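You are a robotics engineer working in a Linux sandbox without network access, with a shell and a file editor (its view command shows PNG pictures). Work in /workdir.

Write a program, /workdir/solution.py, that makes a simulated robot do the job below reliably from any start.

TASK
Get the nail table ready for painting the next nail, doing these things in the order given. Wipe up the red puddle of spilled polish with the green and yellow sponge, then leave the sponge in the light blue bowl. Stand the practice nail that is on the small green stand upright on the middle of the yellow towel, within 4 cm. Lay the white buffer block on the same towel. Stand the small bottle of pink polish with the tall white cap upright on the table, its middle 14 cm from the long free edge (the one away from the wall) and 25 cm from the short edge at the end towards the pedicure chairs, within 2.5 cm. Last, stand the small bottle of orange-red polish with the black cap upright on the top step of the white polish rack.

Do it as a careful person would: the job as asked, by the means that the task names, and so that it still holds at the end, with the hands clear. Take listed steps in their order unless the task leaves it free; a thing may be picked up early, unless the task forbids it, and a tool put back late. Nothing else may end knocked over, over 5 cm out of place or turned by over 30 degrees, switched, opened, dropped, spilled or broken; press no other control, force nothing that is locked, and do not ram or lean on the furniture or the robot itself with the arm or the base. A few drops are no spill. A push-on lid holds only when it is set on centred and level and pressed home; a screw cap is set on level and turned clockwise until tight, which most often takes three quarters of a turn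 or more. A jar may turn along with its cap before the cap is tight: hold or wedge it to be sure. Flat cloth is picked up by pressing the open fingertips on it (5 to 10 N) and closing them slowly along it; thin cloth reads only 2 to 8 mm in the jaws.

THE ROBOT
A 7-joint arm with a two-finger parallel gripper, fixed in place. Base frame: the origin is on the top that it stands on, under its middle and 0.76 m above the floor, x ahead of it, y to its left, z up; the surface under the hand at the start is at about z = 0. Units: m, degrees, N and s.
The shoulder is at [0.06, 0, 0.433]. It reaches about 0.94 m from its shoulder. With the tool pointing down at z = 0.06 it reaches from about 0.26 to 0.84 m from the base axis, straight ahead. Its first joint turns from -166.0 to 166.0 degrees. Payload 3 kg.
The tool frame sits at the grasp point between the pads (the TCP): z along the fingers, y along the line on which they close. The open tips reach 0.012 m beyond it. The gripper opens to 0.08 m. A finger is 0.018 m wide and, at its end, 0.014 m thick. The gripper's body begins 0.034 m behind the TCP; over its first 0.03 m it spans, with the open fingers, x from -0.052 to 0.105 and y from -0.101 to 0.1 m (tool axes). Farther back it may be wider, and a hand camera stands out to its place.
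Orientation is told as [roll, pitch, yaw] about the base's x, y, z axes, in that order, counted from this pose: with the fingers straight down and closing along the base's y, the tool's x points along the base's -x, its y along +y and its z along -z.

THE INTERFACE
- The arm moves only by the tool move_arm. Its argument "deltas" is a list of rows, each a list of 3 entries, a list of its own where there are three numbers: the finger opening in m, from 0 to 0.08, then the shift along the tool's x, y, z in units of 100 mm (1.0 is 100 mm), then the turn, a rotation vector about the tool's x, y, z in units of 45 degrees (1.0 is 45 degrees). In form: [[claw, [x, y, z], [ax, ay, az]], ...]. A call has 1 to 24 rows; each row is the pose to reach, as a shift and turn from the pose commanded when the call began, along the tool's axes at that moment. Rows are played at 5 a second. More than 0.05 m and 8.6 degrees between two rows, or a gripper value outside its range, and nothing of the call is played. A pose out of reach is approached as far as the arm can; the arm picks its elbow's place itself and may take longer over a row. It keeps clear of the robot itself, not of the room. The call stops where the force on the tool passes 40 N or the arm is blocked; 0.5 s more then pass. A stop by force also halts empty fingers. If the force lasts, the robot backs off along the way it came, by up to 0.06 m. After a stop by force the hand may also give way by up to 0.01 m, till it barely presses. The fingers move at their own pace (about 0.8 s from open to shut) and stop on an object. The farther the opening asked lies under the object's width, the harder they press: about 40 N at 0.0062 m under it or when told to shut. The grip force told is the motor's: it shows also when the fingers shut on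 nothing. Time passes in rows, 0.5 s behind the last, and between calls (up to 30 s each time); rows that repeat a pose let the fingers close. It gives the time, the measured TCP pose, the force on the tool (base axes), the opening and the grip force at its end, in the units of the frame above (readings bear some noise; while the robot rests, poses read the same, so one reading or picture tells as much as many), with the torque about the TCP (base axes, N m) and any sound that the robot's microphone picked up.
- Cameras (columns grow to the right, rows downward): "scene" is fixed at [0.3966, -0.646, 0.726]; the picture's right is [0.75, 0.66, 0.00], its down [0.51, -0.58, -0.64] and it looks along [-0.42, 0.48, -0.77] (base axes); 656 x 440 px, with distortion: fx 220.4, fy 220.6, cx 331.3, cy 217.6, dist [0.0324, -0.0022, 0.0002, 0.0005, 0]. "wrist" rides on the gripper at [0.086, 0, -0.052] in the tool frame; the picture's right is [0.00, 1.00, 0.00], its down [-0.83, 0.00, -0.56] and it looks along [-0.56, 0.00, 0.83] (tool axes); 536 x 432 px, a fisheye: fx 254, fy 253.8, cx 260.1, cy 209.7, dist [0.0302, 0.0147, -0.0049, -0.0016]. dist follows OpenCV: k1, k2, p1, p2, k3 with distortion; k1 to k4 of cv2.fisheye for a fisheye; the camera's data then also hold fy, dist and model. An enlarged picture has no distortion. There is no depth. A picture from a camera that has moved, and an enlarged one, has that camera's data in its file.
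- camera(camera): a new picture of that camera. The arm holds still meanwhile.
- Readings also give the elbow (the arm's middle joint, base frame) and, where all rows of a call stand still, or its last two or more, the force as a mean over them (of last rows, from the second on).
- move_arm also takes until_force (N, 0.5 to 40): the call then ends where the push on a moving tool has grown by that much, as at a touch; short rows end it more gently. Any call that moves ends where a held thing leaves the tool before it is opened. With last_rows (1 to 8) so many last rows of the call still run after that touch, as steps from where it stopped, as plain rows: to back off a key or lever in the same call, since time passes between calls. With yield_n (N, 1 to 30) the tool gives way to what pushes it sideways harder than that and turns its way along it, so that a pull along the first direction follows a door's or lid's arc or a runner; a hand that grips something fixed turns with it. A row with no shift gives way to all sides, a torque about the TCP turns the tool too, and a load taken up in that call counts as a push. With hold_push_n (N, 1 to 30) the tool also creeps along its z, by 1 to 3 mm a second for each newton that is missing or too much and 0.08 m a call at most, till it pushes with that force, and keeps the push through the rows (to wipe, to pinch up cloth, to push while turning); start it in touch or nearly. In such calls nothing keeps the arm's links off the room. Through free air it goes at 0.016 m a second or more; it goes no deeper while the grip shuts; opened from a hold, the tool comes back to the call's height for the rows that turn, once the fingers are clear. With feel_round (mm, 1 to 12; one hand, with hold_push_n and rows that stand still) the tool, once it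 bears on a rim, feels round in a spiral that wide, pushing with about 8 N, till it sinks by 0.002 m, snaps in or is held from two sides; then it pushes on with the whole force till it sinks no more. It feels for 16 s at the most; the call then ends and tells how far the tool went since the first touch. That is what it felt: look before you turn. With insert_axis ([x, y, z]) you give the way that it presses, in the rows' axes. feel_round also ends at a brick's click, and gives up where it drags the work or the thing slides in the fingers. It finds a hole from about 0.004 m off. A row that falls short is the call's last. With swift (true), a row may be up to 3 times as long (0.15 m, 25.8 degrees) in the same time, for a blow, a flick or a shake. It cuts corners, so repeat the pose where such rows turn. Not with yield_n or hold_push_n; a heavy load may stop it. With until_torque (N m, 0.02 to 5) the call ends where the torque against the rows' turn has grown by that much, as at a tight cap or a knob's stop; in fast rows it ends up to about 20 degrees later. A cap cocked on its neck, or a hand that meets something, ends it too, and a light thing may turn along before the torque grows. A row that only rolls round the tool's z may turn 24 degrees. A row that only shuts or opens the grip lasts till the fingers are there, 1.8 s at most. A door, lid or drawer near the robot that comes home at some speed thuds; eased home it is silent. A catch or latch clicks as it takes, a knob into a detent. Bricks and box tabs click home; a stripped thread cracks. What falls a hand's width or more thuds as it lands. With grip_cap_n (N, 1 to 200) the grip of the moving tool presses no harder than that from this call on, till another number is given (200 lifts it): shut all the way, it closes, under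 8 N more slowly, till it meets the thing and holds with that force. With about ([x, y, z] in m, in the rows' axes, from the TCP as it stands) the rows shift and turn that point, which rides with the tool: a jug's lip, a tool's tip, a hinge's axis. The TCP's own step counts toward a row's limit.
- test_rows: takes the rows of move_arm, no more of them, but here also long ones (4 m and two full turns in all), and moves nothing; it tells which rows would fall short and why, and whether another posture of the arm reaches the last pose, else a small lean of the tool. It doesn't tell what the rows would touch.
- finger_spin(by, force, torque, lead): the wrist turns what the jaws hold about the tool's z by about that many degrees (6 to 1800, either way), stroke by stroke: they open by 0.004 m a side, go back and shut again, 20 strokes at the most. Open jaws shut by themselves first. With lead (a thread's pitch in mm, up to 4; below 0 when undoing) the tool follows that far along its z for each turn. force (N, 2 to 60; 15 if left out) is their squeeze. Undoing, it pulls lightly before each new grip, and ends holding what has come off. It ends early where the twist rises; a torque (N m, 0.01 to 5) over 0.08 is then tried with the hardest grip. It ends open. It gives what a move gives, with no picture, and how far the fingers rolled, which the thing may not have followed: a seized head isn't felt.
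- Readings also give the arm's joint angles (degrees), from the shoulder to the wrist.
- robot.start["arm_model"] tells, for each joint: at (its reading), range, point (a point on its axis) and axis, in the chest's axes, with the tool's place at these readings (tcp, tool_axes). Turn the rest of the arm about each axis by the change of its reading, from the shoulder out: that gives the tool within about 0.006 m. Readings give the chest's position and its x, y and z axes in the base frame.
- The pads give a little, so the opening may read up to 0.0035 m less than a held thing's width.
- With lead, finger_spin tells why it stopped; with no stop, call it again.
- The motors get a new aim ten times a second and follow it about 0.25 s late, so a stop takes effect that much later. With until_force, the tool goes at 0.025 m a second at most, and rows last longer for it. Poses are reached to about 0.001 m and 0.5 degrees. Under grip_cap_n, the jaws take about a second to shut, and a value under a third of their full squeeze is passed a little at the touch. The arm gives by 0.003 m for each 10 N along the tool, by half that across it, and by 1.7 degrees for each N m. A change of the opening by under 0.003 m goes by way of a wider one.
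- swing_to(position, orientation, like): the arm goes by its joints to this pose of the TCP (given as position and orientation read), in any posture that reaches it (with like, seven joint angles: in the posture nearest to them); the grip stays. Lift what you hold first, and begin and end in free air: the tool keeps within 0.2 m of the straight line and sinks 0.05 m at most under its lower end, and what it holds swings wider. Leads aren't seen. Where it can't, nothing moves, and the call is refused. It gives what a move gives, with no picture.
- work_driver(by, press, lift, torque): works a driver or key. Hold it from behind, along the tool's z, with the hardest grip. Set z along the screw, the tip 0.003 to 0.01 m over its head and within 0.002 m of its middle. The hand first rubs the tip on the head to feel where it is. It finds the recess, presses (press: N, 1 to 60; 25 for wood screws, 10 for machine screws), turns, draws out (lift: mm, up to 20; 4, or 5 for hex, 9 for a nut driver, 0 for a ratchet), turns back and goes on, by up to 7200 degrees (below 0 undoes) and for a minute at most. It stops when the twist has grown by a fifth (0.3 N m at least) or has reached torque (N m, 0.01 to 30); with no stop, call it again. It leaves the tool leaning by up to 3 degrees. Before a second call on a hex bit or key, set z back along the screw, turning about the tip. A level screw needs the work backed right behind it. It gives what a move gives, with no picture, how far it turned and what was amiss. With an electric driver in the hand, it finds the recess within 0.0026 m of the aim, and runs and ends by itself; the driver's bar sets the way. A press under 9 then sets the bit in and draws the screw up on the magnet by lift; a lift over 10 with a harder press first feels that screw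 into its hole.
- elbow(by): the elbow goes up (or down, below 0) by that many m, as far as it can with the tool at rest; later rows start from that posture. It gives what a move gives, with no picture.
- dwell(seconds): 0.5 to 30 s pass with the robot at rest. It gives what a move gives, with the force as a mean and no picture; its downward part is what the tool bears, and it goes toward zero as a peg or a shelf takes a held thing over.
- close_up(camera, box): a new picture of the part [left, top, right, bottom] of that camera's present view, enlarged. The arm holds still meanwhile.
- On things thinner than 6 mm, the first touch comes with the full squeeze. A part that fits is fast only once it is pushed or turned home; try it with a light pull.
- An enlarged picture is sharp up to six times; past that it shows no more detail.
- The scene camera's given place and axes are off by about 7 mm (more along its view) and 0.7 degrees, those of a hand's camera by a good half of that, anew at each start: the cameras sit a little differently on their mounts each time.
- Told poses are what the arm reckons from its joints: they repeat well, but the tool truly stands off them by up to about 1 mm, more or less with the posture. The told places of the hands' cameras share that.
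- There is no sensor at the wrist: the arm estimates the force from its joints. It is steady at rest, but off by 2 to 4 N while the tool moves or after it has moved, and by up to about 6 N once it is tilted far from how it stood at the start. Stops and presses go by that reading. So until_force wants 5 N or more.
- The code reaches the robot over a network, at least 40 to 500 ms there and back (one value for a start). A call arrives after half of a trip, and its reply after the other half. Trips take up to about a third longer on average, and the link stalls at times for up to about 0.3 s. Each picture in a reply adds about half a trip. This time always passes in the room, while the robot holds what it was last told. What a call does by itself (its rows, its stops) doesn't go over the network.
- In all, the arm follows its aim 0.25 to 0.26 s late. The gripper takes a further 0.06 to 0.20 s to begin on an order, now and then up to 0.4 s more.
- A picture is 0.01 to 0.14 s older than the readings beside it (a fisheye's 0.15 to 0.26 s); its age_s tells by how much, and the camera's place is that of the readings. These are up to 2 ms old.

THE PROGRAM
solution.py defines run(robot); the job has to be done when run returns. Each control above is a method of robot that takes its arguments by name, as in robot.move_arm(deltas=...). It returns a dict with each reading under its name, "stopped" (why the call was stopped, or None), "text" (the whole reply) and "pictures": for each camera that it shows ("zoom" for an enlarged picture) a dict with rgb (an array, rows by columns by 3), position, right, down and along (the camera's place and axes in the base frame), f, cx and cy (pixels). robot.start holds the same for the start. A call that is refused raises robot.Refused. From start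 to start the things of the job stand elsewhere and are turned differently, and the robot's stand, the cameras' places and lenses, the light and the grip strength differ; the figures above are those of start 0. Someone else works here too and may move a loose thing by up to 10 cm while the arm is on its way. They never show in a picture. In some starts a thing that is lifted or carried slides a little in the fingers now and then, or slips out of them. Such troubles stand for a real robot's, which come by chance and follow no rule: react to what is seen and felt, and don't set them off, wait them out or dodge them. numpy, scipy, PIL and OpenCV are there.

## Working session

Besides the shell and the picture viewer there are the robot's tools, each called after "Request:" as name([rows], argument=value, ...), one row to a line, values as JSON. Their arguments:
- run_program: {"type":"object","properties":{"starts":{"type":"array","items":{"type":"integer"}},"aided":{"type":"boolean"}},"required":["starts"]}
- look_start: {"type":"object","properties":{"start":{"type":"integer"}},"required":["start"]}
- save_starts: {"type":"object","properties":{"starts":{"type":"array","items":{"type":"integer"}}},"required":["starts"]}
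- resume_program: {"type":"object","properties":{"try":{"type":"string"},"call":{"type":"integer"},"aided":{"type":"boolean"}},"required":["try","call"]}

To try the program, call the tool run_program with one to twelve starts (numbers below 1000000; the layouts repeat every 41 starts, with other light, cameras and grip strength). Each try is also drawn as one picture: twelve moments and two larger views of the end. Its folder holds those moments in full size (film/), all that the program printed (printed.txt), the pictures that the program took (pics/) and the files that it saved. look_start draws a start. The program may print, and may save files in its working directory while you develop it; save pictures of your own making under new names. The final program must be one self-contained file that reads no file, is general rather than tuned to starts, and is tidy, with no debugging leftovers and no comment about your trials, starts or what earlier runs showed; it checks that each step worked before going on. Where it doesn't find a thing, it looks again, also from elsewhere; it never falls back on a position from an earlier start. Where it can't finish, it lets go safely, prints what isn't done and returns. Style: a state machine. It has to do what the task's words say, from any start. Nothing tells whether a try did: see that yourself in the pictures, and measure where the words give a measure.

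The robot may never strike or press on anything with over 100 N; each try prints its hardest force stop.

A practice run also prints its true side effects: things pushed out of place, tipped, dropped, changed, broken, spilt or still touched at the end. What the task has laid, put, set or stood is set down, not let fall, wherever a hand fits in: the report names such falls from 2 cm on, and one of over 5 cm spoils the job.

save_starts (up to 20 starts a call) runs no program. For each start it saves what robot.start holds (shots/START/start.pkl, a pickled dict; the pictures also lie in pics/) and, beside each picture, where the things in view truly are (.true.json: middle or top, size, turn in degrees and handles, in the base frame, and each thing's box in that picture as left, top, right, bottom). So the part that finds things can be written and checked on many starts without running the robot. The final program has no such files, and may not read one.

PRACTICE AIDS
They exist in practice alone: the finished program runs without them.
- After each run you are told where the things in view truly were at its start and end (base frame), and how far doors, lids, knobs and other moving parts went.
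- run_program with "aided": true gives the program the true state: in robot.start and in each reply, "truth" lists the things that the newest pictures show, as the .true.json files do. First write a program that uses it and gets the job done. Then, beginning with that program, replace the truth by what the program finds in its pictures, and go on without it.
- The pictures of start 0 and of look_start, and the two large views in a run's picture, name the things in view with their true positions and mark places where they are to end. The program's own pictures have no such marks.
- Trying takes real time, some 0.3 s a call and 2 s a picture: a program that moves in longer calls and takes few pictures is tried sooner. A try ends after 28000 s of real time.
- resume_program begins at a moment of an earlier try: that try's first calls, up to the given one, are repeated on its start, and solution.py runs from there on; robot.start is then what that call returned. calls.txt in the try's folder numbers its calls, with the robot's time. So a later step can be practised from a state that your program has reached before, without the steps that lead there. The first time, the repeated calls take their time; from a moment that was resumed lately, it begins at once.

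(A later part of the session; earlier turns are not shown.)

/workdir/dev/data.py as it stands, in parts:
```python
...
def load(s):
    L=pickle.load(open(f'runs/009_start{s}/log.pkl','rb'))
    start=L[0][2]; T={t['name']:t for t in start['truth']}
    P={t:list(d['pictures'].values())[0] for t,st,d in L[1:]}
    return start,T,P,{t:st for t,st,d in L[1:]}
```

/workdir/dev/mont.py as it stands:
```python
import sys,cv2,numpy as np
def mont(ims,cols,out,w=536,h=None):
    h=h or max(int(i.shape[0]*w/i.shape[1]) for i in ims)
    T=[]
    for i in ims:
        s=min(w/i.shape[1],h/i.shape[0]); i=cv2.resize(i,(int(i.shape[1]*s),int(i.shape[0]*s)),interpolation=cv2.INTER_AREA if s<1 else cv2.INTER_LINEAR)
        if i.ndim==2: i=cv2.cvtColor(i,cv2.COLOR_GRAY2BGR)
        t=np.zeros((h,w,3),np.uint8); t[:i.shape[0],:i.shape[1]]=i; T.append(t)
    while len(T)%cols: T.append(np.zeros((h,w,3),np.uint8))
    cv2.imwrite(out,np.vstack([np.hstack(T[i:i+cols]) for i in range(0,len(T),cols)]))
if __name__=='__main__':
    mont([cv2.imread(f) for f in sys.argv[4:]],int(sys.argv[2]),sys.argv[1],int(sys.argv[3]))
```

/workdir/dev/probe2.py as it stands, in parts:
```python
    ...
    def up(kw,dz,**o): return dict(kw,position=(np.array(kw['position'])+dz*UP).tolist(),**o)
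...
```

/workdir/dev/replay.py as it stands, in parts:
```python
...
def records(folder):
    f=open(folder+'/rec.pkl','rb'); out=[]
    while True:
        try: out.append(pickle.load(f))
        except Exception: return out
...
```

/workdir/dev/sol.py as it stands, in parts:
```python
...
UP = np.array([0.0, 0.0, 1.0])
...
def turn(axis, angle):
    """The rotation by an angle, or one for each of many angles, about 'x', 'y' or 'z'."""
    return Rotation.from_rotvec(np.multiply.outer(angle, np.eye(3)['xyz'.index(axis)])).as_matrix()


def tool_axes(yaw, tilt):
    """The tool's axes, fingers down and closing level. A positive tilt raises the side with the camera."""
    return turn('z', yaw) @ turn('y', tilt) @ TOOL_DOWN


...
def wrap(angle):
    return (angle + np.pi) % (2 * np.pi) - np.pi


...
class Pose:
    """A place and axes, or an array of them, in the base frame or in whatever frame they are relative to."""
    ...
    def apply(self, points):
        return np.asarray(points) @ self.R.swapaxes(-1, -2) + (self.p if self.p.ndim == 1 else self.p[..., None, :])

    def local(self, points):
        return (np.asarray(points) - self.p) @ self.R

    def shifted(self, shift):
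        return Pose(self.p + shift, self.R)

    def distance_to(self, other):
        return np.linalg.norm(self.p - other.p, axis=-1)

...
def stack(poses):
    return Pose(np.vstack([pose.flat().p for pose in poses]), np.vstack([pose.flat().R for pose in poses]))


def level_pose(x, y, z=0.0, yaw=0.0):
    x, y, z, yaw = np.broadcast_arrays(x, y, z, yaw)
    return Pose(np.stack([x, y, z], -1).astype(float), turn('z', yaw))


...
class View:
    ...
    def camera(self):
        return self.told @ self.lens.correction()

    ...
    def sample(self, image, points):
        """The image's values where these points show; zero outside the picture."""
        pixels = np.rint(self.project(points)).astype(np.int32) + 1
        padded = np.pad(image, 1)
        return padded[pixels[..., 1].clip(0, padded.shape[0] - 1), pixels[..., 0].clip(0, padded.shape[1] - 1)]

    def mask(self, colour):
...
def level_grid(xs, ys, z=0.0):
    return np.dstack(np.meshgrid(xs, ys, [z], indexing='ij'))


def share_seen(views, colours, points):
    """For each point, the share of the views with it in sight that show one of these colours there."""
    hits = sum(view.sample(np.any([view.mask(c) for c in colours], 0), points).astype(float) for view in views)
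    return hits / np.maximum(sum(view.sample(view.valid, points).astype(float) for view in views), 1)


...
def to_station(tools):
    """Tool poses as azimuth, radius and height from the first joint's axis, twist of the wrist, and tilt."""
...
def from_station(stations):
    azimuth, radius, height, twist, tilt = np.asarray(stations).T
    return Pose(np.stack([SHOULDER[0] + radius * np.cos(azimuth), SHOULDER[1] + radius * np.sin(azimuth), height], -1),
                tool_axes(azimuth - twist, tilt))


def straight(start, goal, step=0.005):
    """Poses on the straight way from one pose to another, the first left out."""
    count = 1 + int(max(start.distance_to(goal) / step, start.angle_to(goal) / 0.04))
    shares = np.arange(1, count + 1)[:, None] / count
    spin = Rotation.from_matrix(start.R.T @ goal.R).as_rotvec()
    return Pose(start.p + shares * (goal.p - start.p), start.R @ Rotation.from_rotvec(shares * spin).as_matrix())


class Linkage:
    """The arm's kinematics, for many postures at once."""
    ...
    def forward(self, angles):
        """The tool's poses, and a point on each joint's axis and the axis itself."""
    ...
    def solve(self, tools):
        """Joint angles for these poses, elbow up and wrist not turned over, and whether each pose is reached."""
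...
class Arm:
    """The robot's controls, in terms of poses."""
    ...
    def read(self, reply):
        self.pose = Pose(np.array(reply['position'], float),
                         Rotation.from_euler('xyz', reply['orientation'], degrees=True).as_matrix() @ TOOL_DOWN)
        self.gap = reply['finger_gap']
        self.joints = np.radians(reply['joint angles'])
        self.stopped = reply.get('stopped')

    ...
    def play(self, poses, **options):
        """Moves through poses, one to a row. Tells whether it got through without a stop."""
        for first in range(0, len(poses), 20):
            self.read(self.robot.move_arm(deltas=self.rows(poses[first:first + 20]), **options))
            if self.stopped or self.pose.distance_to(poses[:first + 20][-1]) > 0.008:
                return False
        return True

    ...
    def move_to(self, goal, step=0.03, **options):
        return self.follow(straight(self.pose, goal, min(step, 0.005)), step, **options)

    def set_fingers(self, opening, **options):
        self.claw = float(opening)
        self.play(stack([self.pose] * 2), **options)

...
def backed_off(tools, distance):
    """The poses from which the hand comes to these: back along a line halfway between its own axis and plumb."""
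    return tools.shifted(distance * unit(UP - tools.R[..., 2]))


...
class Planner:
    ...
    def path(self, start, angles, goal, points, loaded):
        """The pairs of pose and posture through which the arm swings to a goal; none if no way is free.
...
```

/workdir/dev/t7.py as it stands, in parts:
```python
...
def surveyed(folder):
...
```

```bash
cd /workdir; cat > dev/t13.py <<'EOF'
from replay import *
import glob
rows=[]
for f in sorted(glob.glob('runs/01[345]_start*')):
    if not os.path.exists(f+'/rec.pkl'): continue
    R=records(f); link=Linkage(R[0][2]); q=np.radians(R[0][2]['joint angles']); gf=0; t=0; prev=''
    for i,(n,kw,d) in enumerate(R[1:],1):
        if n=='swing_to' and prev=='swing_to' and isinstance(d,dict):
            q2=np.radians(d['joint angles']); W=link.forward(np.linspace(q,q2,30))[0]; up=W.R[:,2,:]; dev=np.degrees(np.arccos((up@up[0]).clip(-1,1))).max()
            rows.append((gf>5,np.degrees(abs(q2-q)).max(),d['time_s']-t,dev,f[5:],i))
        prev=n if isinstance(d,dict) else ''
        if isinstance(d,dict) and 'joint angles' in d: q=np.radians(d['joint angles']); gf=d['gripper_force']; t=d['time_s']
for L in (False,True):
    r=[x for x in rows if x[0]==L]
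    for lo in range(0,160,20):
        s=[x[2] for x in r if lo<=x[1]<lo+20]
        if s: print(L,lo,len(s),np.percentile(s,[0,50,100]).round(1))
print([ (round(x[1]),round(x[2],1),round(x[3])) for x in rows if x[0] and x[3]>12])
EOF
python dev/t13.py; cat runs/019_start24/calls.txt | tail -17 | cut -c1-150
```

```text
False 0 35 [0.9 1.4 2.3]
False 20 94 [1.3 1.8 2.7]
False 40 112 [1.7 2.1 2.9]
False 60 48 [2.2 2.5 2.8]
False 80 30 [2.8 3.  3.2]
False 100 2 [3.3 3.3 3.3]
False 120 1 [3.8 3.8 3.8]
False 140 1 [4.4 4.4 4.4]
True 0 21 [1.  1.4 2.3]
True 20 73 [1.4 1.8 2.6]
True 40 41 [1.7 2.1 3. ]
True 60 2 [2.5 2.5 2.5]
True 80 5 [2.8 2.9 3.2]
True 100 1 [3.2 3.2 3.2]
True 120 1 [5.3 5.3 5.3]
True 140 4 [6.7 6.8 6.9]
[(143, 6.8, 27), (125, 5.3, 16), (144, 6.7, 28), (143, 6.7, 27), (147, 6.9, 28), (51, 2.2, 20)]
130 246.0 s camera
131 248.9 s move_arm
132 250.9 s move_arm
133 252.7 s move_arm
134 254.4 s swing_to
135 256.2 s swing_to
136 258.3 s swing_to
137 261.0 s swing_to
138 263.6 s swing_to
139 269.3 s swing_to
140 272.5 s swing_to
141 274.3 s swing_to
142 279.4 s swing_to
143 280.7 s swing_to
144 285.6 s swing_to
145 286.8 s swing_to
146 288.2 s swing_to
```

```bash
cd /workdir; cat dev/t7.py | head -30; cat dev/mont.py; cat > dev/x.py <<'EOF'
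from t7 import *
ims=[]
for f in ('runs/015_start33','runs/015_start16'):
    j=surveyed(f); sc=j.scene; ch=sc.chart; views=j.seen[:11]
    # ortho mosaic: median colour
    P=ch.frame.apply(level_grid(np.arange(0.3,1.06,.002),np.arange(0.1,1.55,.002),0.002))
    S=[]
    for v in views:
        c=np.dstack([v.sample(v.rgb[...,k].astype(np.float32),P) for k in (2,1,0)]); c*=np.exp(np.log(150)-v.exposure if v.mask('table') is not None else 0)
        c[~v.sample(v.valid,P)]=np.nan; S.append(c)
    im=np.nan_to_num(np.nanmedian(S,0)).clip(0,255).astype(np.uint8)
    sh=share_seen(views,('table',),P)
    ims+= [im[::-1,::-1],np.dstack([(sh*255).astype(np.uint8)]*3)[::-1,::-1]]
cv2.imwrite('dev/m.png',np.vstack([np.hstack(ims[:2]),np.hstack(ims[2:])]))
EOF
python dev/x.py 2>&1 | grep -v Warn
```

```text
"""plans the whole job from the survey of recorded tries"""
from replay import *
def surveyed(folder):
    recs=records(folder); job=Job(Fake(recs,None)); views=[]
    for n,k,d in recs[1:]:
        if isinstance(d,dict) and 'position' in d: job.arm.read(d)
        if n=='camera':
            job.arm.picture=lambda:d['pictures']['wrist']; v=job.look(); v.rgb=d['pictures']['wrist']['rgb']; v.n=len(views); views.append(v)
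            if len(views)==11: break
    job.lens.find_tint(views[:3]); job.lens.calibrate(views[:3]); f=guess_table(views[:3]); job.lens.calibrate(views); job.settle(fit_table(views,f)); sc=job.scene
    ok=[sc.locate(t,views) for t in THINGS]; assert all(ok),ok
    sc.slot=find_slot(views,sc.poses[RACK]); job.spill=sc.puddle=find_puddle(views,sc.chart); sc.map_clutter(views); job.views=views
    job.truth={t['name']:t for t in recs[0][2].get('truth',[])}
    return job
def f2(t): s = to_station(t); return f'r={s[1]:.2f} tw={np.degrees(s[3]):.0f} ti={np.degrees(s[4]):.0f}'
def plan_all(job):
    sc=job.scene
    def go(g,pts,ld):
        P,Q=job.planner.path(job.arm.pose,job.arm.joints,backed_off(g,HOVER),pts,ld); c=job.planner.way_cost(np.vstack([job.arm.joints,Q]),pts,ld); job.arm.pose,job.arm.joints=P[-1],Q[-1]
        return f'[{len(P)} {P.p[:,2].max():.2f} {c:.0f} j5,6={np.degrees(Q[-1][4]):.0f},{np.degrees(Q[-1][5]):.0f}]'
    while job.chores:
        t0=time.time(); th=job.chore.thing; o=th.name[:4]
        try:
            job.plan_grip(); o+=f' {f2(job.goal)} off={job.next_hold.p[0]} op={job.opening:.3f} c={sc.room.clearance(job.goal[None],hand_points(job.opening))[0]:.3f}'
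            sc.furnish(); o+=go(job.goal,hand_points(.05),False)
            job.held=job.next_hold; sc.furnish(th)
            for site in ([job.wipe_site()] if th is SPONGE else [])+[job.place_site()]:
                st,_=job.choose(site,job.held[None]); g=st@job.held
                o+=f' | {f2(g)} c={sc.room.clearance(g[None],hand_points(site.gap))[0]:.3f}'+go(g,np.vstack([hand_points(.04),job.held.local(th.bulk)]),True)
            sc.poses[th]=st
import sys,cv2,numpy as np
def mont(ims,cols,out,w=536,h=None):
    h=h or max(int(i.shape[0]*w/i.shape[1]) for i in ims)
    T=[]
    for i in ims:
        s=min(w/i.shape[1],h/i.shape[0]); i=cv2.resize(i,(int(i.shape[1]*s),int(i.shape[0]*s)),interpolation=cv2.INTER_AREA if s<1 else cv2.INTER_LINEAR)
        if i.ndim==2: i=cv2.cvtColor(i,cv2.COLOR_GRAY2BGR)
        t=np.zeros((h,w,3),np.uint8); t[:i.shape[0],:i.shape[1]]=i; T.append(t)
    while len(T)%cols: T.append(np.zeros((h,w,3),np.uint8))
    cv2.imwrite(out,np.vstack([np.hstack(T[i:i+cols]) for i in range(0,len(T),cols)]))
if __name__=='__main__':
    mont([cv2.imread(f) for f in sys.argv[4:]],int(sys.argv[2]),sys.argv[1],int(sys.argv[3]))
  cal [ 2.2  1.8  1.7 -0.6 -3.7  0.4]
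  cal [ 1.2  2.8 -2.  -2.4 -2.8  1.3]
  find towel n=11 score=0.89 [0.762 0.352 0.   ] yaw=41 up=1.00 err  
  find polish rack n=11 score=0.81 [ 0.512 -0.314  0.   ] yaw=-45 up=1.00 err  
  find bowl n=11 score=0.89 [ 0.    -0.337  0.   ] yaw=124 up=1.00 err  
  find sponge n=11 score=0.96 [ 0.069 -0.19   0.   ] yaw=141 up=1.00 err  
  find practice nail n=11 score=0.77 [0.407 0.004 0.   ] yaw=-70 up=1.00 err  
  find buffer block n=11 score=0.95 [0.272 0.23  0.   ] yaw=86 up=1.00 err  
  find pink polish n=11 score=0.88 [0.352 0.071 0.   ] yaw=112 up=1.00 err  
  find orange-red polish n=11 score=0.69 [ 0.345 -0.022  0.   ] yaw=126 up=1.00 err  
Traceback (most recent call last):
  File "/workdir/dev/x.py", line 4, in <module>
    j=surveyed(f); sc=j.scene; ch=sc.chart; views=j.seen[:11]
                                                  ^^^^^^
AttributeError: 'Job' object has no attribute 'seen'. Did you mean: 'scene'?
```

```bash
cd /workdir; sed -i 's/j.seen\[:11\]/j.views/' dev/x.py; python dev/x.py 2>&1 | grep -v 'Warn\|find\|cal '
```

```text
  im=np.nan_to_num(np.nanmedian(S,0)).clip(0,255).astype(np.uint8)
```

View /workdir/dev/m.png

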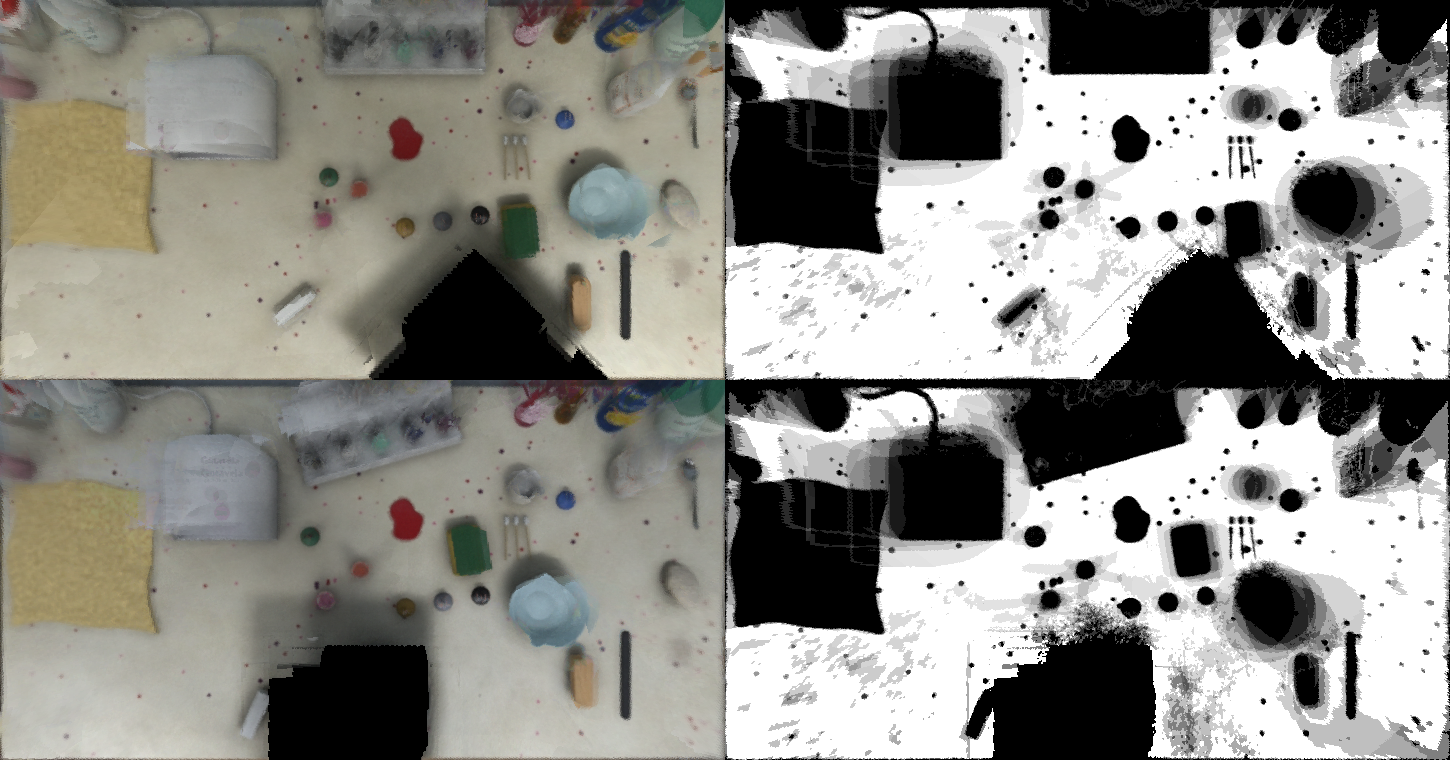

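```bash
cd /workdir; grep -n -B12 -A8 -m1 '!!!' runs/015_start27/log.txt | sed 's/move_//; s/ cpu=.*//; s/  */ /g' | cut -c1-260; cat > dev/x.py <<'EOF'
from t7 import *
ims=[]
for f in ('runs/015_start33','runs/015_start16','runs/015_start27','runs/015_start25'):
    j=surveyed(f); sc=j.scene; ch=sc.chart; views=j.views
    im=cv2.applyColorMap((sc.clutter/.22*255).clip(0,255).astype(np.uint8),cv2.COLORMAP_JET); im[sc.clutter==0]=255
    sh=share_seen(views,('table',),ch.points+.002*UP); im[(sc.clutter==0)&(sh<.4)]=150
    ims.append(cv2.resize(im[75:265,25:390][::-1,::-1],None,fx=2,fy=2,interpolation=0))
    if '33' in f:
        T={}
        for n,k,d in records(f):
            for t in (d.get('truth',[]) if isinstance(d,dict) else []): T.setdefault(t['name'],t)
        for n,t in T.items():
            if 'polish' not in n: print('T',n,sc.table.local(t.get('centre') or t['top']).round(3),t.get('size'))
cv2.imwrite('dev/m.png',np.vstack([np.hstack(ims[:2]),np.hstack(ims[2:])]))
EOF
python dev/x.py 2>&1 | grep -v 'Warn\|find\|cal '
```

```text
118- 63 swing 0 t=111 p=[ 0.2542 -0.258 0.2303] F=[0.8 0.3 1.4] gap=0.0722 q=[-49 -13 -4 170 -2 23 15] 
119- 64 swing 0 t=113 p=[ 0.4132 -0.1362 0.23 ] F=[-0.9 1.7 1.4] gap=0.0722 q=[-21 -5 1 164 9 15 -26] 
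120- 65 swing 0 t=115 p=[0.4876 0.0811 0.2301] F=[ 0.1 0.3 -0.7] gap=0.0722 q=[ -1 3 13 154 32 18 -79] 
121- 66 swing 0 t=117 p=[0.4211 0.3315 0.2297] F=[ 0.8 -2.9 0.5] gap=0.0722 q=[ 33 11 6 138 36 34 -116] 
122- 67 swing 0 t=118 p=[0.4209 0.3317 0.1025] F=[ 0.2 -1.5 0.5] gap=0.0722 q=[ 29 32 12 133 45 20 -129] 
123- 68 camera
124- find practice nail n=1 score=0.89 [0.412 0.343 0. ] yaw=-19 up=1.00 err [-0.5 1.5] tyaw=-24
125- 69 3 t=120 p=[0.4176 0.3384 0.066 ] F=[ 0.5 -0.9 -0.4] gap=0.0520 q=[ 31 38 10 128 35 23 -135] 
126- 70 camera
127- find practice nail n=1 score=0.87 [0.411 0.343 0. ] yaw=-24 up=1.00 err [-0.8 1. ] tyaw=-24
128-GRIP [practice nail]
129- 71 9 t=122 p=[0.4176 0.3395 0.0641] F=[ 2.4 -1.2 1.6] gap=0.0430 q=[ 31 38 11 128 35 22 -135] {'until_force': 7} stopped in row 3: the force on the tool changed by as much as was asked; the commanded pose now lies on the row's line, as far along as the to
130:!!! Trouble("the hand did not get down (stopped in row 3: the force on the tool changed by as much as was asked; the commanded pose now lies on the row's line, as far along as the tool got)")
131-RECOVER [practice nail]
132- 72 2 t=123 p=[0.4175 0.3396 0.0645] F=[ 1.6 -1. 2.2] gap=0.0430 q=[ 30 38 11 128 35 22 -135] 
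133- 73 5 t=124 p=[0.4283 0.33 0.1435] F=[-0.4 0.5 0.6] gap=0.0430 q=[ 30 26 9 132 31 30 -130] 
134-SEARCH [practice nail]
135- chosen p=[0.407 0.347 0.216] az=45 r=0.49 tw=-95 tilt=0 clear [0.08]
136- path n=1 top=0.22 cost=1.3
137- 74 swing 0 t=126 p=[0.4073 0.347 0.2157] F=[-1.1 -1.1 -0.5] gap=0.0430 q=[ 44 13 1 139 -1 28 -94] 
138- 75 camera
T sponge [ 0.304 -1.037  0.016] None
T soak bowl [ 0.358 -1.189  0.028] [0.14, 0.136, 0.056]
T practice nail on the green stand [ 0.405 -0.658  0.013] [0.038, 0.038, 0.026]
T yellow hand towel [ 0.408 -0.168  0.003] None
T white buffer block [ 0.151 -0.593  0.013] [0.09, 0.025, 0.025]
T nail table [ 0.375 -0.726  0.   ] [0.72, 1.4]
T nail lamp key [ 0.48  -0.451  0.099] None
T nail lamp [ 0.52  -0.451  0.049] [0.16, 0.21, 0.097]
T practice nail on the gold stand [ 0.306 -0.81   0.013] [0.038, 0.038, 0.026]
T sanitiser spray trigger [ 0.525 -1.24   0.18 ] None
T cotton swab [ 0.445 -1.011  0.003] [0.09, 0.009, 0.009]
T spa disinfectant cap [ 0.685 -1.22   0.174] [0.029, 0.029, 0.016]
T sanitiser spray [ 0.556 -1.24   0.112] [0.099, 0.052, 0.225]
T cuticle oil cap [ 0.689 -1.125  0.104] [0.029, 0.029, 0.016]
T practice nail on the blue stand [ 0.52  -1.13   0.013] [0.038, 0.038, 0.026]
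T remover dish [ 0.54  -1.041  0.017] [0.062, 0.059, 0.034]
T nail lamp plug [ 0.744 -0.28   0.2  ] [0.036, 0.04, 0.04]
T massage lotion pump [ 0.681 -0.21   0.156] None
T nail lamp cord [ 0.704 -0.343  0.036] None
T practice nail on the black stand [ 0.329 -0.96   0.013] [0.038, 0.038, 0.026]
T nail brush [ 0.17  -1.15   0.017] [0.095, 0.036, 0.034]
T practice nail on the grey stand [ 0.317 -0.885  0.013] [0.038, 0.038, 0.026]
T pumice stone [ 0.351 -1.351  0.016] [0.089, 0.057, 0.032]
T black emery board [ 0.17  -1.251  0.002] [0.178, 0.019, 0.004]
T massage lotion bottle [ 0.695 -0.21   0.061] [0.084, 0.084, 0.122]
T lotion cup [ 0.58  -0.05   0.025] [0.054, 0.051, 0.05]
T dial [ 0.69  -0.07   0.048] None
T kitchen timer [ 0.69  -0.07   0.017] [0.062, 0.062, 0.034]
T teaspoon [ 0.53  -1.38   0.007] [0.14, 0.029, 0.014]
```

View /workdir/dev/m.png

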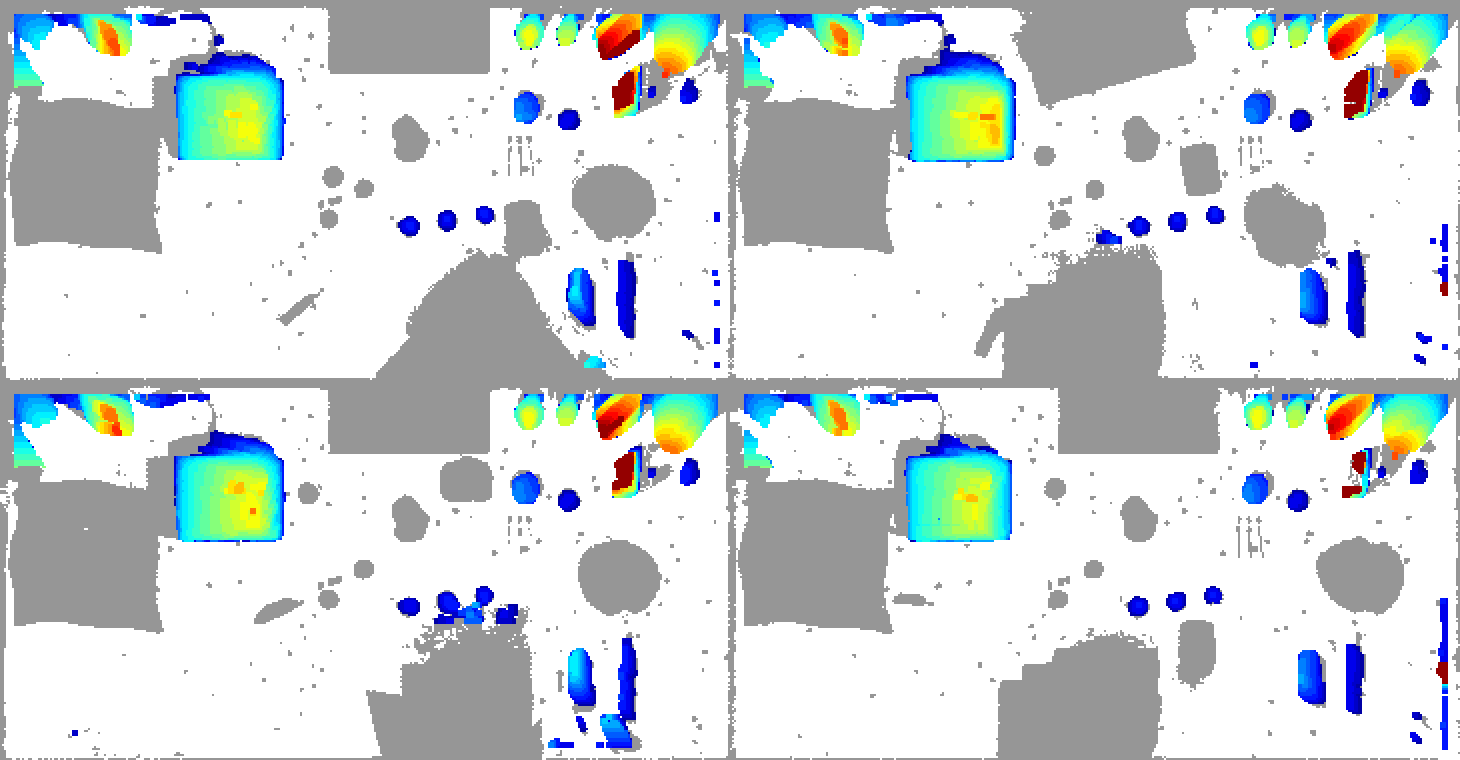

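```bash
cd /workdir; for s in 16 25 33 24 15 27; do echo == $s; grep -m2 -B7 -A9 '^DRAG' runs/015_start$s/log.txt | grep -v 'camera\|path\|swing\|^--' | sed 's/move_//; s/ cpu=.*//; s/  */ /g; s/; the commanded.*//; s/stopped in row/STOP/; s/the force on the tool changed.*//; s/q=\[[^]]*\]//' | cut -c1-150 | head -12; grep -m1 'plan.*DRAG' runs/015_start$s/log.txt; done; grep -A22 -m1 'REACH .buffer' runs/012_start16/log.txt | grep -v 'camera\|path' | cut -c1-160
```

```text
== 16
 find buffer block n=1 score=0.98 [-0.021 0.242 0. ] yaw=156 up=1.00 err [0.4 1.9] tyaw=156
 76 2 t=131 p=[-0.0304 0.2589 0.0795] F=[0.4 1.2 0. ] gap=0.0227  
 find buffer block n=1 score=0.98 [-0.02 0.242 0. ] yaw=157 up=1.00 err [0.7 2.2] tyaw=156
DRAG [buffer block]
 78 1 t=132 p=[-0.033 0.2548 0.069 ] F=[0.7 0.5 0.1] gap=0.0000  
 inhand [-18. -15. 54. 0.]
 79 11 t=135 p=[-0.034 0.249 0.04 ] F=[1.6 0.4 1.8] gap=0.0000  {'until_force': 5} STOP 9: 
 inhand [ -9. -15. 27. 0.]
 80 20 t=140 p=[0.0146 0.3325 0.0397] F=[ 1.4 0.4 -1. ] gap=0.0000  
 81 7 t=142 p=[0.0305 0.3616 0.0386] F=[0.3 0.3 0.7] gap=0.0000  
 82 5 t=143 p=[0.0356 0.3809 0.117 ] F=[ 0.8 -0.2 0.9] gap=0.0000  
 83 2 t=145 p=[0.0356 0.3809 0.1167] F=[ 1. -0.2 0.9] gap=0.0454  
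  plan p=[-0.032  0.247  0.04 ] az=110 r=0.26 tw=35 tilt=30 cost=28 hold None open 0.0  DRAG [0.065  0.1126 0.    ] clear [0.008]
== 25
 find sponge n=1 score=0.97 [ 0.107 -0.177 0. ] yaw=-179 up=1.00 err [ 0.9 -0.5] 
 32 2 t=60 p=[ 0.1082 -0.1882 0.0867] F=[ 0. -1.5 0.1] gap=0.0000  
 find sponge n=1 score=0.97 [ 0.107 -0.177 0. ] yaw=-179 up=1.00 err [ 0.9 -0.5] 
DRAG [sponge]
 34 1 t=62 p=[ 0.1088 -0.1853 0.0747] F=[-0.2 -0.4 -0.7] gap=0.0000  
 inhand [-22. -1. 55. 0.]
 35 12 t=65 p=[ 0.1074 -0.1789 0.0427] F=[0.1 0.5 3.2] gap=0.0000  {'until_force': 5} STOP 11: 
 inhand [-11. -1. 24. 0.]
 36 19 t=69 p=[ 0.1229 -0.2666 0.0416] F=[-0.5 0.1 0.5] gap=0.0000  
 inhand [35. -3. 30. 0.]
 37 5 t=71 p=[ 0.1271 -0.2861 0.1185] F=[ 0.2 -0.7 -0.3] gap=0.0000  
 38 2 t=73 p=[ 0.1272 -0.2861 0.1182] F=[-0.2 0.1 0.3] gap=0.0793  
  plan p=[ 0.107 -0.177  0.046] az=-75 r=0.18 tw=3 tilt=30 cost=24 hold None open 0.0  DRAG [ 0.0156 -0.0886  0.    ] clear [0.017]
== 33
 find sponge n=1 score=0.96 [ 0.069 -0.192 0. ] yaw=141 up=1.00 err [ 0.3 -0.6] 
 31 2 t=48 p=[ 0.0643 -0.2019 0.0861] F=[ 0. -0.6 0.2] gap=0.0000  
 find sponge n=1 score=0.96 [ 0.069 -0.191 0. ] yaw=142 up=1.00 err [0.2 0.2] 
DRAG [sponge]
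 33 1 t=49 p=[ 0.066 -0.1973 0.0757] F=[-0.2 -0.5 -0.4] gap=0.0000  
 34 12 t=52 p=[ 0.0681 -0.1912 0.0429] F=[-1.6 -0.7 3.7] gap=0.0000  {'until_force': 5} STOP 11: 
 inhand [-13. 1. 24. 0.]
 35 19 t=56 p=[ 0.1367 -0.2489 0.0417] F=[-3.3 1.9 3.5] gap=0.0000  
 inhand [-11. -3. 23. 0.]
 36 5 t=58 p=[ 0.1275 -0.2673 0.1178] F=[ 0. 0.4 -0.5] gap=0.0000  
 37 2 t=60 p=[ 0.1275 -0.2672 0.1177] F=[ 0. 0.5 -0.7] gap=0.0799  
 find sponge n=1 score=0.96 [ 0.135 -0.248 0. ] yaw=141 up=1.00 err [ 0.1 -0.2] 
  plan p=[ 0.069 -0.19   0.046] az=-87 r=0.19 tw=32 tilt=30 cost=29 hold None open 0.0  DRAG [ 0.0689 -0.0579  0.    ] clear [0.0155]
== 24
 find sponge n=1 score=0.97 [ 0.124 -0.168 0. ] yaw=66 up=1.00 err [2.3 0.2] 
 31 2 t=59 p=[ 0.1276 -0.1786 0.0865] F=[-1.8 -0.2 1.8] gap=0.0000  
 find sponge n=1 score=0.96 [ 0.124 -0.167 0. ] yaw=65 up=1.00 err [1.7 0.6] 
DRAG [sponge]
 33 1 t=62 p=[ 0.1259 -0.1755 0.0752] F=[-1.7 -0.4 2. ] gap=0.0000  
 inhand [-23. -2. 55. 0.]
 34 12 t=65 p=[ 0.1233 -0.1676 0.0428] F=[-0.3 -0.4 5.1] gap=0.0000  {'until_force': 5} STOP 11: 
 inhand [-13. -1. 23. 0.]
 35 8 t=67 p=[ 0.1174 -0.2011 0.0419] F=[0.2 2.9 5.8] gap=0.0000  
 inhand [-10. 0. 23. 0.]
 36 5 t=69 p=[ 0.1228 -0.2212 0.1185] F=[-1.4 0.3 0.8] gap=0.0000  
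 37 2 t=71 p=[ 0.1228 -0.2212 0.1183] F=[-1.5 0.5 0.6] gap=0.0798  
  plan p=[ 0.124 -0.167  0.046] az=-69 r=0.18 tw=5 tilt=30 cost=34 hold None open 0.0  DRAG [-0.0061 -0.0345  0.    ] clear [0.008]
== 15
 find sponge n=1 score=0.97 [ 0.09 -0.174 0. ] yaw=62 up=1.00 err [ 0.3 -0. ] 
 32 2 t=51 p=[ 0.085 -0.1984 0.0866] F=[2.5 0.6 0.7] gap=0.0000  
 find sponge n=1 score=0.97 [ 0.09 -0.173 0. ] yaw=62 up=1.00 err [0.3 1. ] 
DRAG [sponge]
 34 1 t=52 p=[ 0.085 -0.1936 0.0753] F=[-0.7 3. -0.5] gap=0.0000  
 35 11 t=55 p=[ 0.0835 -0.1874 0.0447] F=[0.7 0.8 2.3] gap=0.0000  {'until_force': 5} STOP 10: 
 inhand [-4. 9. 31. 0.]
 36 19 t=60 p=[ 0.0385 -0.2651 0.044 ] F=[1.6 2.5 5.6] gap=0.0000  
 inhand [16. 20. 15. 0.]
 37 5 t=61 p=[ 0.0427 -0.2846 0.1202] F=[1.8 1.3 0.6] gap=0.0000  
 truth: sponge [ 0.054 -0.24 0.039] -> [ 0.069 -0.208 0.016] tilt None
 38 2 t=63 p=[ 0.0428 -0.2846 0.1201] F=[1.5 0.7 0. ] gap=0.0799  
  plan p=[ 0.082 -0.186  0.046] az=-83 r=0.19 tw=-6 tilt=30 cost=23 hold None open 0.0  DRAG [-0.045  -0.0779  0.    ] clear [0.0277]
== 27
 find sponge n=1 score=0.96 [0.434 0.025 0. ] yaw=90 up=1.00 err [0.7 0.3] 
 29 2 t=49 p=[0.4335 0.024 0.0854] F=[-0.9 0.1 0.8] gap=0.0000  
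 find sponge n=1 score=0.96 [0.434 0.025 0. ] yaw=90 up=1.00 err [0.6 0.2] 
DRAG [sponge]
 31 1 t=51 p=[0.4345 0.0253 0.0725] F=[0. 1.3 1. ] gap=0.0000  
 inhand [ 2. 1. 56. 0.]
 32 12 t=54 p=[0.4335 0.0253 0.0424] F=[-0.3 0. 5.2] gap=0.0000  {'until_force': 5} STOP 11: 
 inhand [ 0. 0. 26. 0.]
 33 13 t=57 p=[0.3882 0.0637 0.0423] F=[ 2.1 -0.4 1.5] gap=0.0000  
 34 5 t=58 p=[0.3872 0.064 0.1205] F=[-0.8 0.1 0.6] gap=0.0000  
 35 2 t=60 p=[0.3872 0.064 0.1204] F=[-0.8 0.1 0.7] gap=0.0799  
 find sponge n=1 score=0.96 [0.388 0.063 0. ] yaw=90 up=1.00 err [ 0.3 -0.1] 
  plan p=[0.435 0.025 0.043] az=4 r=0.38 tw=-26 tilt=0 cost=19 hold None open 0.0  DRAG [-0.046   0.0386  0.    ] clear [0.02]
REACH [buffer block] cpu=8
  grip plan p=[-0.045  0.253  0.016] az=113 r=0.27 tw=-2 tilt=40 hold [0.03   0.     0.0165] open 0.068 clear [0.004]
   64 move_ 16 t=125 p=[-0.0584  0.2781  0.093 ] F=[0.9 0.4 0. ] gap=0.0546 q=[ 96  29  15 142 -12  51   8]  
      truth: white buffer block [-0.021  0.24   0.013] -> [0.01  0.268 0.013] tilt 0
      truth: white buffer block [0.01  0.268 0.013] -> [0.04  0.294 0.013] tilt 0
  find buffer block n=1 score=0.95 [0.027 0.285 0.   ] yaw=162 up=1.00 err [-12.8  -9.4]
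  grip plan p=[0.027 0.285 0.016] az=97 r=0.29 tw=-25 tilt=40 hold [0.     0.     0.0165] open 0.068 clear [0.0243]
   66 move_ 5 t=128 p=[0.0128 0.3075 0.0918] F=[-0.2  0.8  1.4] gap=0.0546 q=[ 92  29  10 141 -22  51   2]  
  find buffer block n=1 score=0.97 [0.04  0.296 0.   ] yaw=160 up=1.00 err [0.2 1.7]
  grip plan p=[0.026 0.301 0.016] az=96 r=0.30 tw=-43 tilt=40 hold [0.015  0.     0.0165] open 0.053 clear [0.0165]
   68 move_ 3 t=131 p=[0.0057 0.3185 0.0916] F=[-0.2  1.5  1.2] gap=0.0546 q=[ 97  29   9 141 -32  51  -3]  
  find buffer block n=1 score=0.98 [0.04  0.295 0.   ] yaw=159 up=1.00 err [0.4 1. ]
GRIP [buffer block] cpu=11
   70 move_ 2 t=133 p=[0.0154 0.3094 0.0564] F=[0.5 0.4 0.6] gap=0.0532 q=[ 98  35   7 140 -36  46   0]  
  find buffer block n=1 score=0.94 [0.04  0.295 0.   ] yaw=160 up=1.00 err [0.4 1.1]
   72 move_ 9 t=136 p=[0.0265 0.3005 0.0162] F=[0.7 0.5 1.5] gap=0.0532 q=[ 99  42   4 138 -41  42   3] {'until_force': 7} 
```

```bash
cd /workdir; cat > dev/probe3.py <<'EOF'


def run(robot):
    np.set_printoptions(precision=3,suppress=True)
    arm=Arm(robot); link=Linkage(robot.start); T={t['name']:t for t in robot.start['truth']}
    def see():
        for t in robot.camera(camera='wrist')['truth']: T[t['name']]=t
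    def swing(p):
        a,b=to_station(arm.pose),to_station(p); a[2]=b[2]=.25
        for s in list(np.linspace(a,b,3))+[to_station(p)]:
            t=from_station(s[None]); arm.swing(t[0],link.solve(t)[0][0])
    azimuth, radius, _, twist, tilt = to_station(arm.pose)
    arm.move_to(from_station([azimuth, .38, 0.38, twist, tilt]), 0.04); see()
    arm.set_fingers(0.)
    name='white buffer block'; sign=1
    def pose(): t=T[name]; return level_pose(*t['centre'][:2],0,np.radians(t['yaw']))
    swing(from_station(np.r_[to_station(pose())[:2],.2,0,0])); see()
    for push,tilt,off,skew in ((6,30,0,0),(6,-30,0,0),(3,30,.006,0),(10,-30,.006,0),(6,30,0,25),(6,0,0,0)):
        P=pose(); yaw=P.yaw+np.pi/2
        if abs(wrap(yaw-to_station(P)[0]-.7))>np.pi/2: yaw+=np.pi
        d=np.array([np.cos(yaw),np.sin(yaw),0])*(-1 if tilt>0 else 1)*(-1)
        R=tool_axes(yaw+np.radians(skew),np.radians(tilt)); lean=-R[:,2]*[1,1,0]
        if tilt and d@lean<0: d=-d
        low=np.array([.009*np.sign(-R[2,0]),0,.012]); tip=R@low
        G=Pose(P.p+[0,0,.025]-off*d-tip,R)
        swing(backed_off(G,.05)); see(); 
        if pose().distance_to(P)>.005: print('moved by someone'); continue
        arm.move_to(G.shifted(.004*UP),.01)
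        arm.play(stack([arm.pose]*8),hold_push_n=push); z0=arm.pose.p.copy()
        way=straight(arm.pose,arm.pose.shifted(.05*d),.005)
        r=robot.move_arm(deltas=arm.rows(way),hold_push_n=push); arm.read(r)
        print(push,tilt,off,skew,'sunk',z0-G.p,'tool',arm.pose.p-z0,'F',r['ft_force'],r['stopped'])
        arm.move_to(backed_off(arm.pose,.05),.02); see()
        print('    thing',pose().p-P.p,'dyaw',np.degrees(wrap(pose().yaw-P.yaw)).round(),T[name].get('tilt'),T[name]['centre'])
EOF
cat dev/sol.py dev/probe3.py > solution.py; python - <<'EOF'
import json,glob
for s in range(41):
    for f in glob.glob(f'/workdir/shots/{s}/pics/*.true.json'):
        d=json.load(open(f)); 
        b=[t for t in (d if isinstance(d,list) else d['things']) if t['name']=='white buffer block']
        if b: print(s,b[0]['centre'][:2],b[0]['yaw'],end='; '); break
EOF
```

```text
0 [0.087, 0.411] -21.0; 1 [0.112, 0.508] -62.0; 2 [0.203, 0.31] 41.0; 3 [0.351, 0.203] -43.0; 4 [0.374, 0.064] -171.0; 5 [0.207, 0.372] 154.0; 6 [0.172, 0.462] -75.0; 7 [0.514, 0.244] 154.0; 8 [0.563, 0.229] -52.0; 9 [0.427, 0.294] -30.0; 10 [0.214, 0.185] 38.0; 11 [0.11, 0.455] -64.0; 12 [0.039, 0.584] 148.0; 13 [0.234, 0.512] -147.0; 14 [0.277, 0.06] 7.0; 15 [0.142, 0.347] -7.0; 16 [-0.021, 0.24] 156.0; 17 [0.02, 0.506] -72.0; 18 [0.189, 0.475] -123.0; 19 [0.435, 0.096] 43.0; 20 [0.577, 0.277] 50.0; 21 [0.057, 0.579] -50.0; 22 [0.106, 0.25] 144.0; 23 [0.141, 0.535] 49.0; 24 [0.196, 0.303] 100.0; 25 [0.202, 0.376] -93.0; 26 [0.13, 0.252] 7.0; 27 [0.18, 0.4] -64.0; 28 [0.183, 0.339] 128.0; 29 [0.167, 0.286] -136.0; 30 [0.08, 0.306] 44.0; 31 [0.11, 0.388] 75.0; 32 [0.227, 0.161] -52.0; 33 [0.274, 0.231] 86.0; 34 [0.184, 0.475] -167.0; 35 [0.411, -0.077] -104.0; 36 [0.083, 0.466] 14.0; 37 [0.111, 0.417] -144.0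; 38 [0.247, 0.399] 53.0; 39 [0.142, 0.432] -119.0; 40 [0.321, 0.359] -54.0; 
```

Request:
run_program(starts=[6], aided=true)

```text
start 6: the program ran to its end; ended at 115 s after 68 calls; force stops 3, the hardest at 40 N; side effects: sponge was laid on the spill, not wiped over it; picture: runs/020_start6/film.png
truly, at the start (base frame, m): sponge middle [0.323, 0.018, 0.016]; soak bowl middle [0.24, -0.21, 0.028], turned 0.0 degrees; practice nail on the green stand middle [0.324, 0.297, 0.013], turned 57.0 degrees; yellow hand towel middle [0.287, 0.782, 0.003], its own corners [[0.133, 0.632, 0.003], [0.415, 0.627, 0.003], [0.431, 0.914, 0.003], [0.148, 0.92, 0.003]], 100% lying open; white buffer block middle [0.172, 0.462, 0.013], turned -75.0 degrees; pink polish middle [0.2, 0.3, 0.025], turned -90.0 degrees; nail table top [0.255, 0.225, 0.0], turned 0.0 degrees; coral polish middle [0.26, 0.23, 0.025], turned -70.0 degrees; top step of the polish rack top [0.568, 0.174, 0.061], turned -17.0 degrees; lilac polish brush cap middle [0.534, 0.054, 0.104], turned -116.0 degrees; yellow polish brush cap middle [0.55, 0.107, 0.104], turned -96.0 degrees; teal polish brush cap middle [0.565, 0.159, 0.104], turned -111.0 degrees; lilac polish middle [0.534, 0.054, 0.087], turned -116.0 degrees; plum polish brush cap middle [0.471, 0.068, 0.054], turned -107.0 degrees; yellow polish middle [0.55, 0.107, 0.087], turned -96.0 degrees; navy polish brush cap middle [0.49, 0.13, 0.054], turned -98.0 degrees
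truly, at the end (base frame, m): sponge middle [0.323, 0.018, 0.016]; soak bowl middle [0.24, -0.21, 0.028], turned 0.0 degrees; practice nail on the green stand middle [0.324, 0.297, 0.013], turned 57.0 degrees; yellow hand towel middle [0.287, 0.782, 0.003], its own corners [[0.133, 0.632, 0.003], [0.415, 0.627, 0.003], [0.431, 0.914, 0.003], [0.148, 0.92, 0.003]], 100% lying open; white buffer block middle [0.103, 0.449, 0.013], turned -74.0 degrees; pink polish middle [0.2, 0.3, 0.025], turned -90.0 degrees; nail table top [0.255, 0.225, 0.0], turned 0.0 degrees; coral polish middle [0.26, 0.23, 0.025], turned -70.0 degrees; pink polish brush cap middle [0.2, 0.3, 0.042], turned -90.0 degrees; coral polish brush cap middle [0.26, 0.23, 0.042], turned -70.0 degrees; nail lamp middle [0.4, 0.5, 0.049], turned 0.0 degrees; practice nail on the gold stand middle [0.185, 0.14, 0.013], turned 0.0 degrees; practice nail on the grey stand middle [0.197, 0.065, 0.013], turned 0.0 degrees
truly, parts that move: nail lamp key slides from 0 (shut) to 2 (open) mm: -0 at the start, -0 to -0 on the way, -0 at the end
6 30 0 0 sunk [0.003 0.    0.   ] tool [-0.044 -0.011  0.   ] F [5.2, 2.1, 16.2] None
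    thing [-0.045 -0.012  0.   ] dyaw 0.0 0 [0.127, 0.45, 0.013]
6 -30 0 0 sunk [-0.001 -0.     0.   ] tool [0.037 0.011 0.   ] F [-1.8, -1.4, 2.0] stopped in row 11: the force on the tool passed its limit at 40 N (the readings are from after the stop); the commanded pose is now the measured one
    thing [0.037 0.011 0.   ] dyaw 0.0 0 [0.164, 0.461, 0.013]
3 30 0.006 0 sunk [ 0.003 -0.     0.   ] tool [-0.045 -0.011  0.   ] F [2.1, 0.7, 11.2] None
    thing [-0.044 -0.011  0.   ] dyaw 0.0 0 [0.12, 0.45, 0.013]
10 -30 0.006 0 sunk [-0.003 -0.001  0.   ] tool [0.017 0.007 0.   ] F [-2.2, 1.0, -0.1] stopped in row 7: the force on the tool passed its limit at 40 N (the readings are from after the stop); the commanded pose is now the measured one
    thing [0.016 0.006 0.   ] dyaw 1.0 0 [0.136, 0.456, 0.013]
6 30 0 25 sunk [0.002 0.003 0.   ] tool [-0.043 -0.011  0.   ] F [6.1, 1.8, 17.8] None
    thing [-0.043 -0.011  0.   ] dyaw -1.0 0 [0.093, 0.445, 0.013]
6 0 0 0 sunk [-0.  0.  0.] tool [ 0.015  0.003 -0.   ] F [-2.0, 1.2, 1.1] stopped in row 5: the force on the tool passed its limit at 40 N (the readings are from after the stop); the commanded pose is now the measured one
    thing [0.01  0.004 0.   ] dyaw 1.0 0 [0.103, 0.449, 0.013]
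```

```bash
cd /workdir; python - <<'EOF'
s=open('dev/probe3.py').read()
s=s[:s.index("    for push,tilt")]+'''    for push,tilt,dirn,skew in ((7,30,180,0),(7,30,20,0),(7,-30,200,20),(5,30,-20,-20),(7,0,160,0),(7,20,0,90),(7,20,180,90)):
        P=pose(); yaw=P.yaw+np.pi/2
        if abs(wrap(yaw-to_station(P)[0]-.7))>np.pi/2: yaw+=np.pi
        d=P.R@turn('z',np.radians(dirn))[:,0]
        R=tool_axes(yaw+np.radians(skew),np.radians(tilt))
        low=np.array([.009*np.sign(-R[2,0]),0,.012]); tip=R@low
        G=Pose(P.p+[0,0,.025]-tip,R)
        swing(backed_off(G,.05)); see(); 
        if pose().distance_to(P)>.005: print('moved by someone'); continue
        arm.move_to(G.shifted(.012*UP),.01); arm.move_to(G.shifted(-.012*UP),.003,until_force=5); z0=arm.pose.p.copy()
        way=stack([arm.pose]*5+[straight(arm.pose,arm.pose.shifted(.06*d),.006)])
        r=robot.move_arm(deltas=arm.rows(way),hold_push_n=push); arm.read(r)
        print(push,tilt,dirn,skew,'sunk',z0-G.p,'tool',arm.pose.p-z0,'F',r['ft_force'],r['stopped'])
        arm.move_to(backed_off(arm.pose,.05),.02); see()
        print('    thing',pose().p-P.p,'dyaw',np.degrees(wrap(pose().yaw-P.yaw)).round(),T[name].get('tilt'),T[name]['centre'])
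'''
open('dev/probe3.py','w').write(s)
EOF
cat dev/sol.py dev/probe3.py > solution.py
```

```text
(no output)
```

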